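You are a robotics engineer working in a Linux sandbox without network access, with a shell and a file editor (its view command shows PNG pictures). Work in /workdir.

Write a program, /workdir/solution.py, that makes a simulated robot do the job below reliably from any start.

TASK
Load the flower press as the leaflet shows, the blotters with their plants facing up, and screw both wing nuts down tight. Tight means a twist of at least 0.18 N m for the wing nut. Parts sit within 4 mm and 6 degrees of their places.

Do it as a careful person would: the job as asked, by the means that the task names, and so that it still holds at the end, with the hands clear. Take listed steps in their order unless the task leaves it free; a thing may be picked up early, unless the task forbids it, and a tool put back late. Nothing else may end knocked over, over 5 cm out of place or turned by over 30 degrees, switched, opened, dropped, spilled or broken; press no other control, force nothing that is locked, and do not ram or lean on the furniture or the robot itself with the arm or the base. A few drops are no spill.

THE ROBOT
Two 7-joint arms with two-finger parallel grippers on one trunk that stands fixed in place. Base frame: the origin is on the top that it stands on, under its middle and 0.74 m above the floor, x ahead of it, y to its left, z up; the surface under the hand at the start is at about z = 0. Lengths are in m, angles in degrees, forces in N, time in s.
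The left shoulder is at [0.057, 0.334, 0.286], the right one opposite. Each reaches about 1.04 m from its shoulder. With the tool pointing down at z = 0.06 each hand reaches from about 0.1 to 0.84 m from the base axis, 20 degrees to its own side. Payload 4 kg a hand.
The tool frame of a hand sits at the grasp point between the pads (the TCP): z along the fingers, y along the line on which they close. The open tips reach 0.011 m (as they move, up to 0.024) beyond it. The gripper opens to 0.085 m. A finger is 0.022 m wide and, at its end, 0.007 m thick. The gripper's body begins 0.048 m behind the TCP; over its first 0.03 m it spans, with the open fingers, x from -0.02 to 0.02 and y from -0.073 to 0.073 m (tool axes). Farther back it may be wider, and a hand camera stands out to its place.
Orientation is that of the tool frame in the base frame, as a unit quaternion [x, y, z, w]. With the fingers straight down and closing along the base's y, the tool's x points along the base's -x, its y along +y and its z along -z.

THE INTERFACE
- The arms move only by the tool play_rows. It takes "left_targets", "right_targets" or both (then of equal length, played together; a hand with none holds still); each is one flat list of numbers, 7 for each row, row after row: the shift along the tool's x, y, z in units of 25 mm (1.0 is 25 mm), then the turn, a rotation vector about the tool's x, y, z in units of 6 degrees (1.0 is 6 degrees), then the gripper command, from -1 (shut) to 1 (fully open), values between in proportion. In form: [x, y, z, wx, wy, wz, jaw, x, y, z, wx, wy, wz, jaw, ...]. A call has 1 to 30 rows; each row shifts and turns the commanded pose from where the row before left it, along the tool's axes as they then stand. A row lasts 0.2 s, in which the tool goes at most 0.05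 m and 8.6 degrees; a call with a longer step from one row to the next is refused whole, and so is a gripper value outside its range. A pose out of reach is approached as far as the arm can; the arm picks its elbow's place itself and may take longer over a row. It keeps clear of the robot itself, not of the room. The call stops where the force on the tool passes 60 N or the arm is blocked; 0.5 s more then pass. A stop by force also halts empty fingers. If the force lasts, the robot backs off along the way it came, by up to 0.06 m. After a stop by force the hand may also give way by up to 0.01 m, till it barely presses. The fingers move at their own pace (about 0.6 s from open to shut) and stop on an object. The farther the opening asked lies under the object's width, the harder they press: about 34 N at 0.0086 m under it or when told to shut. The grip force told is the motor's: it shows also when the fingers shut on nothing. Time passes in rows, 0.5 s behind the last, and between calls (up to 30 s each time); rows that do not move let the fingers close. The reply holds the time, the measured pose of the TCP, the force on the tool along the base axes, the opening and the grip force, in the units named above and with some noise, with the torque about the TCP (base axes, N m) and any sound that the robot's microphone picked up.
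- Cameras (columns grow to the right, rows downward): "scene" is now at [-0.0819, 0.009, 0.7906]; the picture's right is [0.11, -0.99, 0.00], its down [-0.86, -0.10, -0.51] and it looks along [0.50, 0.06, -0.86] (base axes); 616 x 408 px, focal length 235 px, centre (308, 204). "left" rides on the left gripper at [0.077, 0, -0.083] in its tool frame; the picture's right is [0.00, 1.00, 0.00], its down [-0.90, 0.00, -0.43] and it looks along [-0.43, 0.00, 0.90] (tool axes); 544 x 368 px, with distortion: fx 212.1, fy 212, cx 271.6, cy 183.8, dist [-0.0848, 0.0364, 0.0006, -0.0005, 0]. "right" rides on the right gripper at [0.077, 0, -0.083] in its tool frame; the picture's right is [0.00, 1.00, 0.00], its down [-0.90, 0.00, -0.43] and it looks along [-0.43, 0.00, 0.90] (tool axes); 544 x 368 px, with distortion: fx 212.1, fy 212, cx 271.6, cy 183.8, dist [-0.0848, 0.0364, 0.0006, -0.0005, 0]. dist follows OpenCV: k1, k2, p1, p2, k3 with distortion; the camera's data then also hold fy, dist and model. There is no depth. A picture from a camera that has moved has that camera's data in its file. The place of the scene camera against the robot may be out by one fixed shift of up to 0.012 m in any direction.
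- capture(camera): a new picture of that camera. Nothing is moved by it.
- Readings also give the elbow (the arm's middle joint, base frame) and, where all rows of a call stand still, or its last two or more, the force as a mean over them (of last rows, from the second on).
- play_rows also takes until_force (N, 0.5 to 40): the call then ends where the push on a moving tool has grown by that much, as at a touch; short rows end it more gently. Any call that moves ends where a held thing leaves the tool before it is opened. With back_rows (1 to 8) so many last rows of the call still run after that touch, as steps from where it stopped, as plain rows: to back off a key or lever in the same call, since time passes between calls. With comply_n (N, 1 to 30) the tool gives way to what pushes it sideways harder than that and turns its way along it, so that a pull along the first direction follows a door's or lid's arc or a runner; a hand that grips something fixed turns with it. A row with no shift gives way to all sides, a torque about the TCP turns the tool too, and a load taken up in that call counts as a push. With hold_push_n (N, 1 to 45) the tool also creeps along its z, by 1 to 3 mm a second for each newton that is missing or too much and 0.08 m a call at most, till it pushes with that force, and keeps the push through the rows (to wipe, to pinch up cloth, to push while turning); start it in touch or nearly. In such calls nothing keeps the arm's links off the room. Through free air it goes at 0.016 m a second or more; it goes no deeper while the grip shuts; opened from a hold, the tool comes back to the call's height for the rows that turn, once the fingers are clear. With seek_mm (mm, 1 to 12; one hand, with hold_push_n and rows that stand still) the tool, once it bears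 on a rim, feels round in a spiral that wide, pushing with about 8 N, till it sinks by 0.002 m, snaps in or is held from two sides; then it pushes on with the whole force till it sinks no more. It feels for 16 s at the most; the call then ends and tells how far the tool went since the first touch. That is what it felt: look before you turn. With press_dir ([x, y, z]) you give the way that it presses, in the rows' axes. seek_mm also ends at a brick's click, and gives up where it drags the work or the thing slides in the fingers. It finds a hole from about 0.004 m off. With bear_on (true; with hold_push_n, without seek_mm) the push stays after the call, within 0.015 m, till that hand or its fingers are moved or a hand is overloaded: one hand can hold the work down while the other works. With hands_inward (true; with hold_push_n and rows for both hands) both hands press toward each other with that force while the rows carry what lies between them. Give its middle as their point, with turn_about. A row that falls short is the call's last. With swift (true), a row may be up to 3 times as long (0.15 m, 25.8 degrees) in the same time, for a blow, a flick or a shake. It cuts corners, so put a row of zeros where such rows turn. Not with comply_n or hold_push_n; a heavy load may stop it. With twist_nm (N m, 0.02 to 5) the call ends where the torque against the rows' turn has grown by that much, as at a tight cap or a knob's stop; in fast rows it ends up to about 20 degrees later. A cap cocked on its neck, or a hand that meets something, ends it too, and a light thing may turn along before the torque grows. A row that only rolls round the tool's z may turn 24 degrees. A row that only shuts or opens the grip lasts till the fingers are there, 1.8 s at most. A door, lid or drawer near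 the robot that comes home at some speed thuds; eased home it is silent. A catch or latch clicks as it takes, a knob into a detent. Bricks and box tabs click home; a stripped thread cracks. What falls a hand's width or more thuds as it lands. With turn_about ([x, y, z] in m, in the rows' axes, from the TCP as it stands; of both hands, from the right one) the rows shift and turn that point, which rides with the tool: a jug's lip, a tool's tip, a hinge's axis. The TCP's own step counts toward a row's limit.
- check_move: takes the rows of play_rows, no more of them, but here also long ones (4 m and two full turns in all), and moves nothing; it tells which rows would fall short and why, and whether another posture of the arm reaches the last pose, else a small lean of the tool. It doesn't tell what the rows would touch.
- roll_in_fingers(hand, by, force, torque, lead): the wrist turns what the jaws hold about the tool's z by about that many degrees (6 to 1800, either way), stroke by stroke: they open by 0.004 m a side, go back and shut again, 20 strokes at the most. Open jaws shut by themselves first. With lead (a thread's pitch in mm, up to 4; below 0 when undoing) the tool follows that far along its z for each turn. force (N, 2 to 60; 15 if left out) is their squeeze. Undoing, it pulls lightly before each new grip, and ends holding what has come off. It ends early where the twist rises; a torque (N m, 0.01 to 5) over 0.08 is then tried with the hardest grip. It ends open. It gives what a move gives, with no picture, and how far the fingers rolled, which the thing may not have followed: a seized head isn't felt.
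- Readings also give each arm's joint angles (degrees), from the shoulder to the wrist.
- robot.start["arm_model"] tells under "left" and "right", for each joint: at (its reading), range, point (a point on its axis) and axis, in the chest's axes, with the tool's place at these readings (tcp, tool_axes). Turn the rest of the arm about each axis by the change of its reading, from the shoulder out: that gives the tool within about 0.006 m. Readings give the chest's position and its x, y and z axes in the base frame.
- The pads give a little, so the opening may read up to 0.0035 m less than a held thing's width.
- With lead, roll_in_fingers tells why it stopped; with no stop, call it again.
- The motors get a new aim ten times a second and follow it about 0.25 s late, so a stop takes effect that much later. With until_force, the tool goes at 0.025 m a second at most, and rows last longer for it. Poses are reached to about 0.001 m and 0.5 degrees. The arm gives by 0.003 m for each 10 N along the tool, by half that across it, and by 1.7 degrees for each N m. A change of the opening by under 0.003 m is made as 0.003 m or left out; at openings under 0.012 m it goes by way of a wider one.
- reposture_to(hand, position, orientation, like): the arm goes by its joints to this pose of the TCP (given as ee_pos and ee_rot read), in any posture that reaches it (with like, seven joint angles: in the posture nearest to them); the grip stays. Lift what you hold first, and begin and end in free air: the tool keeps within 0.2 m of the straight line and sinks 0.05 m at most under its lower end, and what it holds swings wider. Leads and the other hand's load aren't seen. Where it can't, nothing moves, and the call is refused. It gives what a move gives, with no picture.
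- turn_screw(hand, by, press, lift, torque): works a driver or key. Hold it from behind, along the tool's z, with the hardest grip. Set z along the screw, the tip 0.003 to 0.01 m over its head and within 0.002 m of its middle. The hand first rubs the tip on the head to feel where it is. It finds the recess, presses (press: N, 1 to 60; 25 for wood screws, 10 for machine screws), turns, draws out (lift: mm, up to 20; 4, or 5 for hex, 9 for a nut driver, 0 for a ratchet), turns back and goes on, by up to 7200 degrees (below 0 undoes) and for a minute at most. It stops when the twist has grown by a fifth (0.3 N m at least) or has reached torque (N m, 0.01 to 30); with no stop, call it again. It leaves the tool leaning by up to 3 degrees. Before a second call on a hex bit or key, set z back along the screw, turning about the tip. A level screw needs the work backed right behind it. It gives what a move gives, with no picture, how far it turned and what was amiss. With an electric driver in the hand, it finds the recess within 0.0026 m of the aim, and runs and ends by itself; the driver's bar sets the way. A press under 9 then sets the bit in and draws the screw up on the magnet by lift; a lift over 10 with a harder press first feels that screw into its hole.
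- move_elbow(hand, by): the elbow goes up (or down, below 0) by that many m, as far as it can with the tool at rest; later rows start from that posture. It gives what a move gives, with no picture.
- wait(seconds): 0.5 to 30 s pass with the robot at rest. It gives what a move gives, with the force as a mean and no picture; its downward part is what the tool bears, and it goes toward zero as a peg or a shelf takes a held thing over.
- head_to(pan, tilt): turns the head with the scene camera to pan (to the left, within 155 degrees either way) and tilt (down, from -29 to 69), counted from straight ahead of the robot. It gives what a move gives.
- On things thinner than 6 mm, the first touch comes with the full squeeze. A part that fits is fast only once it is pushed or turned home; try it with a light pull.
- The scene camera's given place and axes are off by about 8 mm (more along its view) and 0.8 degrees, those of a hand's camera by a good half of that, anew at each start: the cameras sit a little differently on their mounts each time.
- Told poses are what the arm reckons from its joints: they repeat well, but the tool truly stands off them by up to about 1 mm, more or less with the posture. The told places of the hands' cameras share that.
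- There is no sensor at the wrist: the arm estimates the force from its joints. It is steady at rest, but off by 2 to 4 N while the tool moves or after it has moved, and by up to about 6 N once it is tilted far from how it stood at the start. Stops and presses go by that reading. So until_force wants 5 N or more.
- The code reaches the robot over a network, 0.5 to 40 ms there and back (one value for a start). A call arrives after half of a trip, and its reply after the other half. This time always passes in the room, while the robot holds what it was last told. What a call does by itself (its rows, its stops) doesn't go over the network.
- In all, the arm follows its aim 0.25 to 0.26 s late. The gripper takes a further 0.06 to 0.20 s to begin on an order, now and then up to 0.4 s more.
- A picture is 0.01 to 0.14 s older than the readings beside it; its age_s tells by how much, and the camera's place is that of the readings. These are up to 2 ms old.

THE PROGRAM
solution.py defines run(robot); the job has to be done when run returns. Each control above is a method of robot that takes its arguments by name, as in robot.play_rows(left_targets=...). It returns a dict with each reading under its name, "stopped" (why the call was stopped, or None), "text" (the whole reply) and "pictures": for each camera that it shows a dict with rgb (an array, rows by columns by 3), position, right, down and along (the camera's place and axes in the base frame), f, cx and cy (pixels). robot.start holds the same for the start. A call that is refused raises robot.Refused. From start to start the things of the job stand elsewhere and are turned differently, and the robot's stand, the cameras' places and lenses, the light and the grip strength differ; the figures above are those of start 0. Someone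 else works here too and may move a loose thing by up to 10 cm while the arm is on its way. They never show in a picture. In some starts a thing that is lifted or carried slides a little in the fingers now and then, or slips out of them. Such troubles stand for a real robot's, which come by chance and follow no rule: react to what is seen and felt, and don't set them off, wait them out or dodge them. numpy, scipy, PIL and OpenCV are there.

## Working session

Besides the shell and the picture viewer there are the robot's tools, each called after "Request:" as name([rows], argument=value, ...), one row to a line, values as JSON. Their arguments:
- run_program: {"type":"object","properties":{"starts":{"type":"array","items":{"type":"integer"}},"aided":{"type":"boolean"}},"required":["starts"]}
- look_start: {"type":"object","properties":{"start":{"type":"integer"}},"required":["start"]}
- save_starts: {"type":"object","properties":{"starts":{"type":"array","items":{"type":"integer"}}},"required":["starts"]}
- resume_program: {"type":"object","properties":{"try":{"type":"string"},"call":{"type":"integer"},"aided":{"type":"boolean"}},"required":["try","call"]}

Start 0 reads:
t: 0.0
left_ee_pos: [0.4086, 0.6319, 0.2947]
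left_ee_rot: [0.0, 1.0, 0.0, 0.0]
left_wrist_force: [0.0, 0.0, 0.0]
left_moment: [0.0, 0.0, 0.0]
left_finger_gap: 0.0851
left_gripper_force: 0.1
left_joint angles: [-38.9, 21.6, 3.3, 81.8, -1.2, 76.7, -137.8]
left_elbow: [0.177, 0.4318, 0.677]
right_ee_pos: [0.3762, 0.0043, 0.2803]
right_ee_rot: [0.0, 1.0, 0.0, 0.0]
right_wrist_force: [0.0, 0.0, 0.0]
right_moment: [0.0, 0.0, 0.0]
right_finger_gap: 0.0851
right_gripper_force: 0.1
right_joint angles: [46.5, 22.0, 0.1, 83.9, -0.1, 74.1, 133.7]
right_elbow: [0.172, -0.219, 0.6761]
chest position: [0.0001, 0.0002, 0.2859]
chest axes: [[1.0, 0.0, 0.0], [0.0, 1.0, 0.0], [0.0, 0.0, 1.0]]
head pan, tilt: [6.5, 59.5]
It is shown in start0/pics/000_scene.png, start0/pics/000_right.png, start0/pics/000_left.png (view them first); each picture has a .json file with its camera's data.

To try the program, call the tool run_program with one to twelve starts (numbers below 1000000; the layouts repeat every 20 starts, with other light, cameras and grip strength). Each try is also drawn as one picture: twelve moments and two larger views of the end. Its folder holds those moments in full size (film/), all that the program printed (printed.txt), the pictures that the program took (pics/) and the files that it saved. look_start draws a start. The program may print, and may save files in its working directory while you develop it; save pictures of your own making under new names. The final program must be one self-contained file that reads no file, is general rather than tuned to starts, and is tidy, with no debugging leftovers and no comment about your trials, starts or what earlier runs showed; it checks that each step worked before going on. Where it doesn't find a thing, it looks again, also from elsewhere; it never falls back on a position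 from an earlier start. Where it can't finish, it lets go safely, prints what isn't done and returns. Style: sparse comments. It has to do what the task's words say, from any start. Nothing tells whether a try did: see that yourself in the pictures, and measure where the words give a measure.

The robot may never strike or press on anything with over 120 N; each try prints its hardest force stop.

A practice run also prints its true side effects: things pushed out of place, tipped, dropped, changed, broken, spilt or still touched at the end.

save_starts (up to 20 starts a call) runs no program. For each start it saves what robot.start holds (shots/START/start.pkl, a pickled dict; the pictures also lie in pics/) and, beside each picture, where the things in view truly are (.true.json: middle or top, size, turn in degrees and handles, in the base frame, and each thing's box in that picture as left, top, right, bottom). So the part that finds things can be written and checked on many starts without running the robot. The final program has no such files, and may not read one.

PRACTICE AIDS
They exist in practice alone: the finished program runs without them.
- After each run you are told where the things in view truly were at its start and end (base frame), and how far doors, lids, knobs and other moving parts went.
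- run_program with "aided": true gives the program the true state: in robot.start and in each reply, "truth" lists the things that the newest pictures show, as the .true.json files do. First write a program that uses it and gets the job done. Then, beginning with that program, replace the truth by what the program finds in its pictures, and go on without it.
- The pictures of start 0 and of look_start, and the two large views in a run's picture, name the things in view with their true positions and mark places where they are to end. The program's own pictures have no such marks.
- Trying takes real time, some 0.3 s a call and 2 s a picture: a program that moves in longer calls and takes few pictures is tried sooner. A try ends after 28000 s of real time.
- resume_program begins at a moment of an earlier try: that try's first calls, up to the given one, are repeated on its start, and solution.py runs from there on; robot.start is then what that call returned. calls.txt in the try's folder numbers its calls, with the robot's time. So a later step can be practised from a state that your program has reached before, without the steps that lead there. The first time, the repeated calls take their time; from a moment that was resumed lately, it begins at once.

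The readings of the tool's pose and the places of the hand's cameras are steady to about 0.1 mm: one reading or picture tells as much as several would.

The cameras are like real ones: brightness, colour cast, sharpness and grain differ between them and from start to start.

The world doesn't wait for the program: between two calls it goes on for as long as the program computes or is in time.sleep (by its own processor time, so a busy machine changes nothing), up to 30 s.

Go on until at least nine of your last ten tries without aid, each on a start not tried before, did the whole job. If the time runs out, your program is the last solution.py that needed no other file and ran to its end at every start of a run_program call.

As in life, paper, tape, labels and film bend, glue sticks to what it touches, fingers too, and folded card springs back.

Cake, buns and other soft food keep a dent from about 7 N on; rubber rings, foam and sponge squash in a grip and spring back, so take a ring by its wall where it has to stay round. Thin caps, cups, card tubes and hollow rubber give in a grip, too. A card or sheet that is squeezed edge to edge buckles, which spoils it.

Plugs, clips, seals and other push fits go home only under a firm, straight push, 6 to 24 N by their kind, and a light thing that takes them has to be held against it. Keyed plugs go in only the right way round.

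```bash
cd /workdir; ls -laR . | head -50; cat start0/pics/*.json; nproc; python3 -V
```

```text
.:
total 16
drwxr-xr-x  4 agent agent 4096 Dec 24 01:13 .
drwxr-xr-x 22 root  root  4096 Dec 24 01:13 ..
drwxr-xr-x  2 agent agent 4096 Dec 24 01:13 pics
drwxr-xr-x  3 agent agent 4096 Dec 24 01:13 start0

./pics:
total 8
drwxr-xr-x 2 agent agent 4096 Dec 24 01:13 .
drwxr-xr-x 4 agent agent 4096 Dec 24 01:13 ..

./start0:
total 12
drwxr-xr-x 3 agent agent 4096 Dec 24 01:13 .
drwxr-xr-x 4 agent agent 4096 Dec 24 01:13 ..
drwxr-xr-x 2 agent agent 4096 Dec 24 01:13 pics

./start0/pics:
total 1044
drwxr-xr-x 2 agent agent   4096 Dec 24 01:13 .
drwxr-xr-x 3 agent agent   4096 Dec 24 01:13 ..
-rw-r--r-- 1 agent agent    275 Jan  1  1970 000_left.json
-rw-r--r-- 1 agent agent 305063 Jan  1  1970 000_left.png
-rw-r--r-- 1 agent agent    273 Jan  1  1970 000_right.json
-rw-r--r-- 1 agent agent 294487 Jan  1  1970 000_right.png
-rw-r--r-- 1 agent agent    198 Jan  1  1970 000_scene.json
-rw-r--r-- 1 agent agent 446152 Jan  1  1970 000_scene.png
{"position": [0.3317, 0.6304, 0.377], "right": [0.0004, 1.0, -0.0001], "down": [0.9034, -0.0003, 0.4287], "along": [0.4287, -0.0002, -0.9034], "f": 212.1, "cx": 271.6, "cy": 183.8, "fy": 212.0, "dist": [-0.0848, 0.0364, 0.0006, -0.0005, 0], "model": "radial", "age_s": 0.027}{"position": [0.2986, 0.0046, 0.3638], "right": [-0.001, 1.0, 0.0004], "down": [0.9034, 0.0008, 0.4288], "along": [0.4288, 0.0008, -0.9034], "f": 212.1, "cx": 271.6, "cy": 183.8, "fy": 212.0, "dist": [-0.0848, 0.0364, 0.0006, -0.0005, 0], "model": "radial", "age_s": 0.035}{"position": [-0.0819, 0.009, 0.7906], "right": [0.1141, -0.9935, 0.0], "down": [-0.8561, -0.0983, -0.5074], "along": [0.5041, 0.0579, -0.8617], "f": 234.9, "cx": 308.0, "cy": 204.0, "age_s": 0.015}2
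Python 3.13.15
```

View /workdir/start0/pics/000_scene.png

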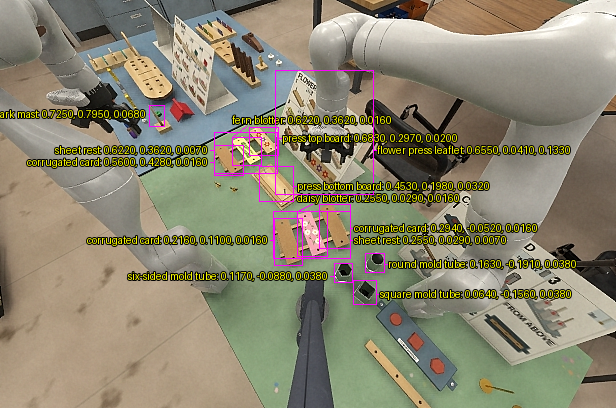

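View /workdir/start0/pics/000_right.png

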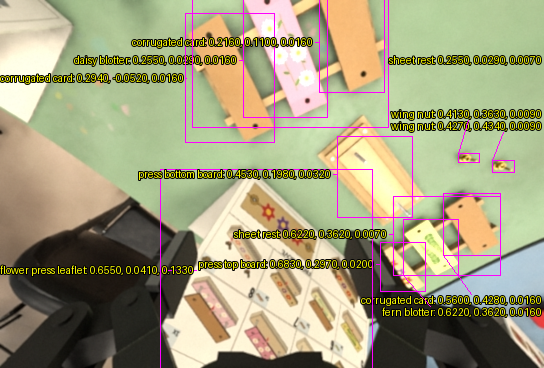

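View /workdir/start0/pics/000_left.png

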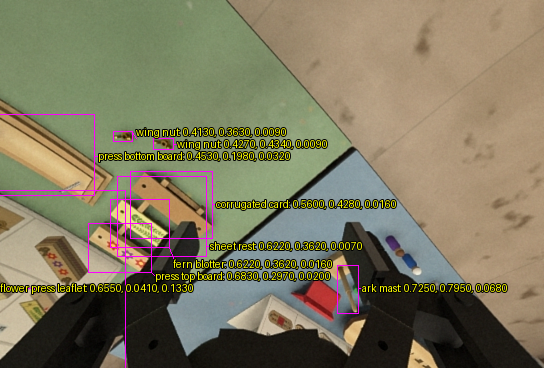

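Request:
save_starts(starts=[0,1,2,3,4,5,6,7,8,9,10,11,12,13,14,15,16,17,18,19])

```text
shots/0: start.pkl, pics/000_scene.true.json, pics/000_right.true.json, pics/000_left.true.json
shots/1: start.pkl, pics/000_scene.true.json, pics/000_right.true.json, pics/000_left.true.json
shots/2: start.pkl, pics/000_scene.true.json, pics/000_right.true.json, pics/000_left.true.json
shots/3: start.pkl, pics/000_scene.true.json, pics/000_right.true.json, pics/000_left.true.json
shots/4: start.pkl, pics/000_scene.true.json, pics/000_right.true.json, pics/000_left.true.json
shots/5: start.pkl, pics/000_scene.true.json, pics/000_right.true.json, pics/000_left.true.json
shots/6: start.pkl, pics/000_scene.true.json, pics/000_right.true.json, pics/000_left.true.json
shots/7: start.pkl, pics/000_scene.true.json, pics/000_right.true.json, pics/000_left.true.json
shots/8: start.pkl, pics/000_scene.true.json, pics/000_right.true.json, pics/000_left.true.json
shots/9: start.pkl, pics/000_scene.true.json, pics/000_right.true.json, pics/000_left.true.json
shots/10: start.pkl, pics/000_scene.true.json, pics/000_right.true.json, pics/000_left.true.json
shots/11: start.pkl, pics/000_scene.true.json, pics/000_right.true.json, pics/000_left.true.json
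shots/12: start.pkl, pics/000_scene.true.json, pics/000_right.true.json, pics/000_left.true.json
shots/13: start.pkl, pics/000_scene.true.json, pics/000_right.true.json, pics/000_left.true.json
shots/14: start.pkl, pics/000_scene.true.json, pics/000_right.true.json, pics/000_left.true.json
shots/15: start.pkl, pics/000_scene.true.json, pics/000_right.true.json, pics/000_left.true.json
shots/16: start.pkl, pics/000_scene.true.json, pics/000_right.true.json, pics/000_left.true.json
shots/17: start.pkl, pics/000_scene.true.json, pics/000_right.true.json, pics/000_left.true.json
shots/18: start.pkl, pics/000_scene.true.json, pics/000_right.true.json, pics/000_left.true.json
shots/19: start.pkl, pics/000_scene.true.json, pics/000_right.true.json, pics/000_left.true.json
```

```bash
cd /workdir; ls shots/0 shots/0/pics; cat shots/0/pics/000_scene.true.json; echo; cat shots/0/pics/000_right.true.json; python3 -c "
import pickle
d=pickle.load(open('shots/0/start.pkl','rb'))
for k,v in d.items():
    if k!='pictures': print(k,v)
for k,v in d['pictures'].items(): print(k,{a:(b if a!='rgb' else b.shape) for a,b in v.items()})
"; pip list 2>/dev/null
```

```text
shots/0:
pics
start.pkl

shots/0/pics:
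000_left.json
000_left.png
000_left.true.json
000_right.json
000_right.png
000_right.true.json
000_scene.json
000_scene.png
000_scene.true.json
{"time_s": 0.0, "things": [{"name": "corrugated card", "centre": [0.56, 0.428, 0.016], "size": [0.17, 0.054, 0.004], "yaw": -137.0, "tilt": 0, "foot_top_z": [0.014, 0.018], "box": [214, 145, 243, 175]}, {"name": "daisy blotter", "centre": [0.255, 0.029, 0.016], "size": [0.17, 0.054, 0.003], "yaw": -154.0, "tilt": 0, "foot_top_z": [0.014, 0.017], "box": [297, 211, 327, 256]}, {"name": "corrugated card", "centre": [0.294, -0.052, 0.016], "size": [0.17, 0.054, 0.004], "yaw": -154.0, "tilt": 0, "foot_top_z": [0.014, 0.018], "box": [319, 204, 350, 248]}, {"name": "fern blotter", "centre": [0.622, 0.362, 0.016], "size": [0.17, 0.054, 0.003], "yaw": -137.0, "tilt": 0, "foot_top_z": [0.014, 0.017], "box": [232, 137, 261, 165]}, {"name": "corrugated card", "centre": [0.216, 0.11, 0.016], "size": [0.17, 0.054, 0.004], "yaw": -154.0, "tilt": 0, "foot_top_z": [0.014, 0.018], "box": [274, 218, 302, 265]}, {"name": "press top board", "centre": [0.683, 0.297, 0.02], "size": [0.17, 0.054, 0.012], "yaw": -137.0, "tilt": 0, "foot_top_z": [0.014, 0.026], "box": [249, 127, 278, 155]}, {"name": "wing nut", "centre": [0.427, 0.434, 0.009], "size": [0.033, 0.018, 0.018], "yaw": 65.0, "tilt": 0, "foot_top_z": [0.0, 0.018]}, {"name": "wing nut", "centre": [0.413, 0.363, 0.009], "size": [0.033, 0.018, 0.018], "yaw": 84.0, "tilt": 0, "foot_top_z": [0.0, 0.018]}, {"name": "sheet rest", "centre": [0.255, 0.029, 0.007], "size": [0.102, 0.262, 0.014], "yaw": -154.0, "tilt": 0, "foot_top_z": [0.0, 0.014], "box": [273, 211, 350, 258]}, {"name": "flower press leaflet", "centre": [0.655, 0.041, 0.133], "size": [0.42, 0.193, 0.265], "yaw": -137.0, "tilt": 0, "foot_top_z":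 [0.0, 0.265], "box": [275, 70, 373, 194]}, {"name": "press bottom board", "centre": [0.453, 0.198, 0.032], "size": [0.17, 0.054, 0.054], "yaw": -135.0, "tilt": 0, "foot_top_z": [0.005, 0.059], "box": [259, 166, 293, 201]}, {"name": "six-sided mold tube", "centre": [0.117, -0.088, 0.038], "size": [0.051, 0.044, 0.075], "yaw": -143.0, "tilt": 0, "foot_top_z": [0.0, 0.075], "box": [334, 263, 352, 282]}, {"name": "round mold tube", "centre": [0.163, -0.191, 0.038], "size": [0.044, 0.044, 0.075], "yaw": -135.0, "tilt": 0, "foot_top_z": [0.0, 0.075], "box": [365, 253, 384, 272]}, {"name": "square mold tube", "centre": [0.064, -0.156, 0.038], "size": [0.044, 0.044, 0.075], "yaw": -123.0, "tilt": 0, "foot_top_z": [0.0, 0.075], "box": [353, 280, 376, 304]}, {"name": "ark mast", "centre": [0.725, 0.795, 0.068], "size": [0.012, 0.012, 0.125], "yaw": -135.0, "tilt": 0, "foot_top_z": [0.005, 0.13], "box": [149, 105, 164, 126]}, {"name": "sheet rest", "centre": [0.622, 0.362, 0.007], "size": [0.102, 0.262, 0.014], "yaw": -137.0, "tilt": 0, "foot_top_z": [0.0, 0.014], "box": [214, 132, 277, 173]}]}
{"time_s": 0.0, "things": [{"name": "corrugated card", "centre": [0.56, 0.428, 0.016], "size": [0.17, 0.054, 0.004], "yaw": -137.0, "tilt": 0, "foot_top_z": [0.014, 0.018], "box": [443, 193, 500, 255]}, {"name": "daisy blotter", "centre": [0.255, 0.029, 0.016], "size": [0.17, 0.054, 0.003], "yaw": -154.0, "tilt": 0, "foot_top_z": [0.014, 0.017], "box": [243, -2, 327, 117]}, {"name": "corrugated card", "centre": [0.294, -0.052, 0.016], "size": [0.17, 0.054, 0.004], "yaw": -154.0, "tilt": 0, "foot_top_z": [0.014, 0.018], "box": [185, 13, 274, 142]}, {"name": "fern blotter", "centre": [0.622, 0.362, 0.016], "size": [0.17, 0.054, 0.003], "yaw": -137.0, "tilt": 0, "foot_top_z": [0.014, 0.017], "box":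 [403, 219, 458, 275]}, {"name": "corrugated card", "centre": [0.216, 0.11, 0.016], "size": [0.17, 0.054, 0.004], "yaw": -154.0, "tilt": 0, "foot_top_z": [0.014, 0.018], "box": [319, -2, 384, 92]}, {"name": "press top board", "centre": [0.683, 0.297, 0.02], "size": [0.17, 0.054, 0.012], "yaw": -137.0, "tilt": 0, "foot_top_z": [0.014, 0.026], "box": [380, 242, 425, 291]}, {"name": "wing nut", "centre": [0.427, 0.434, 0.009], "size": [0.033, 0.018, 0.018], "yaw": 65.0, "tilt": 0, "foot_top_z": [0.0, 0.018], "box": [492, 160, 514, 172]}, {"name": "wing nut", "centre": [0.413, 0.363, 0.009], "size": [0.033, 0.018, 0.018], "yaw": 84.0, "tilt": 0, "foot_top_z": [0.0, 0.018], "box": [458, 153, 479, 162]}, {"name": "sheet rest", "centre": [0.255, 0.029, 0.007], "size": [0.102, 0.262, 0.014], "yaw": -154.0, "tilt": 0, "foot_top_z": [0.0, 0.014], "box": [192, -2, 388, 127]}, {"name": "flower press leaflet", "centre": [0.655, 0.041, 0.133], "size": [0.42, 0.193, 0.265], "yaw": -137.0, "tilt": 0, "foot_top_z": [0.0, 0.265], "box": [160, 169, 372, 370]}, {"name": "press bottom board", "centre": [0.453, 0.198, 0.032], "size": [0.17, 0.054, 0.054], "yaw": -135.0, "tilt": 0, "foot_top_z": [0.005, 0.059], "box": [337, 136, 412, 217]}, {"name": "six-sided mold tube", "centre": [0.117, -0.088, 0.038], "size": [0.051, 0.044, 0.075], "yaw": -143.0, "tilt": 0, "foot_top_z": [0.0, 0.075]}, {"name": "round mold tube", "centre": [0.163, -0.191, 0.038], "size": [0.044, 0.044, 0.075], "yaw": -135.0, "tilt": 0, "foot_top_z": [0.0, 0.075]}, {"name": "square mold tube", "centre": [0.064, -0.156, 0.038], "size": [0.044, 0.044, 0.075], "yaw": -123.0, "tilt": 0, "foot_top_z": [0.0, 0.075]}, {"name": "ark mast", "centre": [0.725, 0.795, 0.068], "size": [0.012, 0.012, 0.125], "yaw": -135.0, "tilt": 0, "foot_top_z":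 [0.005, 0.13]}, {"name": "sheet rest", "centre": [0.622, 0.362, 0.007], "size": [0.102, 0.262, 0.014], "yaw": -137.0, "tilt": 0, "foot_top_z": [0.0, 0.014], "box": [393, 196, 500, 275]}]}stopped None
text t: 0.0
left_ee_pos: [0.4086, 0.6319, 0.2947]
left_ee_rot: [0.0, 1.0, 0.0, 0.0]
left_wrist_force: [0.0, 0.0, 0.0]
left_moment: [0.0, 0.0, 0.0]
left_finger_gap: 0.0851
left_gripper_force: 0.1
left_joint angles: [-38.9, 21.6, 3.3, 81.8, -1.2, 76.7, -137.8]
left_elbow: [0.177, 0.4318, 0.677]
right_ee_pos: [0.3762, 0.0043, 0.2803]
right_ee_rot: [0.0, 1.0, 0.0, 0.0]
right_wrist_force: [0.0, 0.0, 0.0]
right_moment: [0.0, 0.0, 0.0]
right_finger_gap: 0.0851
right_gripper_force: 0.1
right_joint angles: [46.5, 22.0, 0.1, 83.9, -0.1, 74.1, 133.7]
right_elbow: [0.172, -0.219, 0.6761]
chest position: [0.0001, 0.0002, 0.2859]
chest axes: [[1.0, 0.0, 0.0], [0.0, 1.0, 0.0], [0.0, 0.0, 1.0]]
head pan, tilt: [6.5, 59.5]
t 0.0
left_ee_pos [0.4086, 0.6319, 0.2947]
left_ee_rot [0.0, 1.0, 0.0, 0.0]
left_wrist_force [0.0, 0.0, 0.0]
left_moment [0.0, 0.0, 0.0]
left_finger_gap 0.0851
left_gripper_force 0.1
left_joint angles [-38.9, 21.6, 3.3, 81.8, -1.2, 76.7, -137.8]
left_elbow [0.177, 0.4318, 0.677]
right_ee_pos [0.3762, 0.0043, 0.2803]
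right_ee_rot [0.0, 1.0, 0.0, 0.0]
right_wrist_force [0.0, 0.0, 0.0]
right_moment [0.0, 0.0, 0.0]
right_finger_gap 0.0851
right_gripper_force 0.1
right_joint angles [46.5, 22.0, 0.1, 83.9, -0.1, 74.1, 133.7]
right_elbow [0.172, -0.219, 0.6761]
chest position [0.0001, 0.0002, 0.2859]
chest axes [[1.0, 0.0, 0.0], [0.0, 1.0, 0.0], [0.0, 0.0, 1.0]]
head pan, tilt [6.5, 59.5]
arm_model {'left': {'at': [-38.86, 21.59, 3.25, 81.8, -1.22, 76.67, -137.8], 'range': [[-175.0, 175.0], [-126.0, 126.0], [-175.0, 175.0], [2.0, 145.0], [-175.0, 175.0], [-117.0, 117.0], [-175.0, 175.0]], 'point': [[0.06, 0.33, -0.1283], [0.0566, 0.3342, 0.0], [0.1129, 0.3877, 0.1957], [0.1774, 0.4315, 0.3912], [0.332, 0.5629, 0.3429], [0.4085, 0.632, 0.3184], [0.4086, 0.6318, 0.151]], 'axis': [[0.0, 0.0, -1.0], [-0.6274, 0.7787, 0.0], [0.2865, 0.2308, 0.9299], [-0.6674, 0.7444, 0.0209], [0.7212, 0.6531, -0.2309], [-0.6712, 0.7413, 0.0001], [-0.0003, -0.0001, -1.0]], 'slides': [False, False, False, False, False, False, False], 'tcp': [0.4085, 0.6318, 0.0089], 'tool_axes': [[-1.0, 0.0006, 0.0003], [0.0006, 1.0, -0.0001], [-0.0003, -0.0001, -1.0]]}, 'right': {'at': [46.52, 22.01, 0.13, 83.9, -0.07, 74.1, 133.65], 'range': [[-175.0, 175.0], [-126.0, 126.0], [-175.0, 175.0], [2.0, 145.0], [-175.0, 175.0], [-117.0, 117.0], [-175.0, 175.0]], 'point': [[0.06, -0.33, -0.1283], [0.0639, -0.3337, 0.0], [0.1228, -0.2809, 0.1951], [0.1724, -0.2193, 0.3901], [0.306, -0.0697, 0.333], [0.3762, 0.0041, 0.304], [0.376, 0.0043, 0.1365]], 'axis': [[0.0, 0.0, 1.0], [-0.7257, 0.6881, 0.0], [-0.2578, -0.2719, -0.9271], [-0.7242, 0.6896, -0.0008], [-0.6634, -0.6963, 0.274], [-0.724, 0.6898, 0.0004], [0.0002, -0.0003, 1.0]], 'slides': [False, False, False, False, False, False, False], 'tcp': [0.376, 0.0043, -0.0055], 'tool_axes':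 [[-1.0, -0.0006, 0.0002], [-0.0006, 1.0, 0.0003], [-0.0002, 0.0003, -1.0]]}}
scene {'position': array([-0.0819,  0.009 ,  0.7906]), 'right': array([ 0.1141, -0.9935,  0.    ]), 'down': array([-0.8561, -0.0983, -0.5074]), 'along': array([ 0.5041,  0.0579, -0.8617]), 'f': 234.9, 'cx': 308.0, 'cy': 204.0, 'age_s': 0.015, 'rgb': (408, 616, 3)}
right {'position': array([0.2986, 0.0046, 0.3638]), 'right': array([-1.e-03,  1.e+00,  4.e-04]), 'down': array([9.034e-01, 8.000e-04, 4.288e-01]), 'along': array([ 4.288e-01,  8.000e-04, -9.034e-01]), 'f': 212.1, 'cx': 271.6, 'cy': 183.8, 'fy': 212.0, 'dist': array([-0.0848,  0.0364,  0.0006, -0.0005,  0.    ]), 'model': 'radial', 'age_s': 0.035, 'rgb': (368, 544, 3)}
left {'position': array([0.3317, 0.6304, 0.377 ]), 'right': array([ 4.e-04,  1.e+00, -1.e-04]), 'down': array([ 9.034e-01, -3.000e-04,  4.287e-01]), 'along': array([ 4.287e-01, -2.000e-04, -9.034e-01]), 'f': 212.1, 'cx': 271.6, 'cy': 183.8, 'fy': 212.0, 'dist': array([-0.0848,  0.0364,  0.0006, -0.0005,  0.    ]), 'model': 'radial', 'age_s': 0.027, 'rgb': (368, 544, 3)}
```

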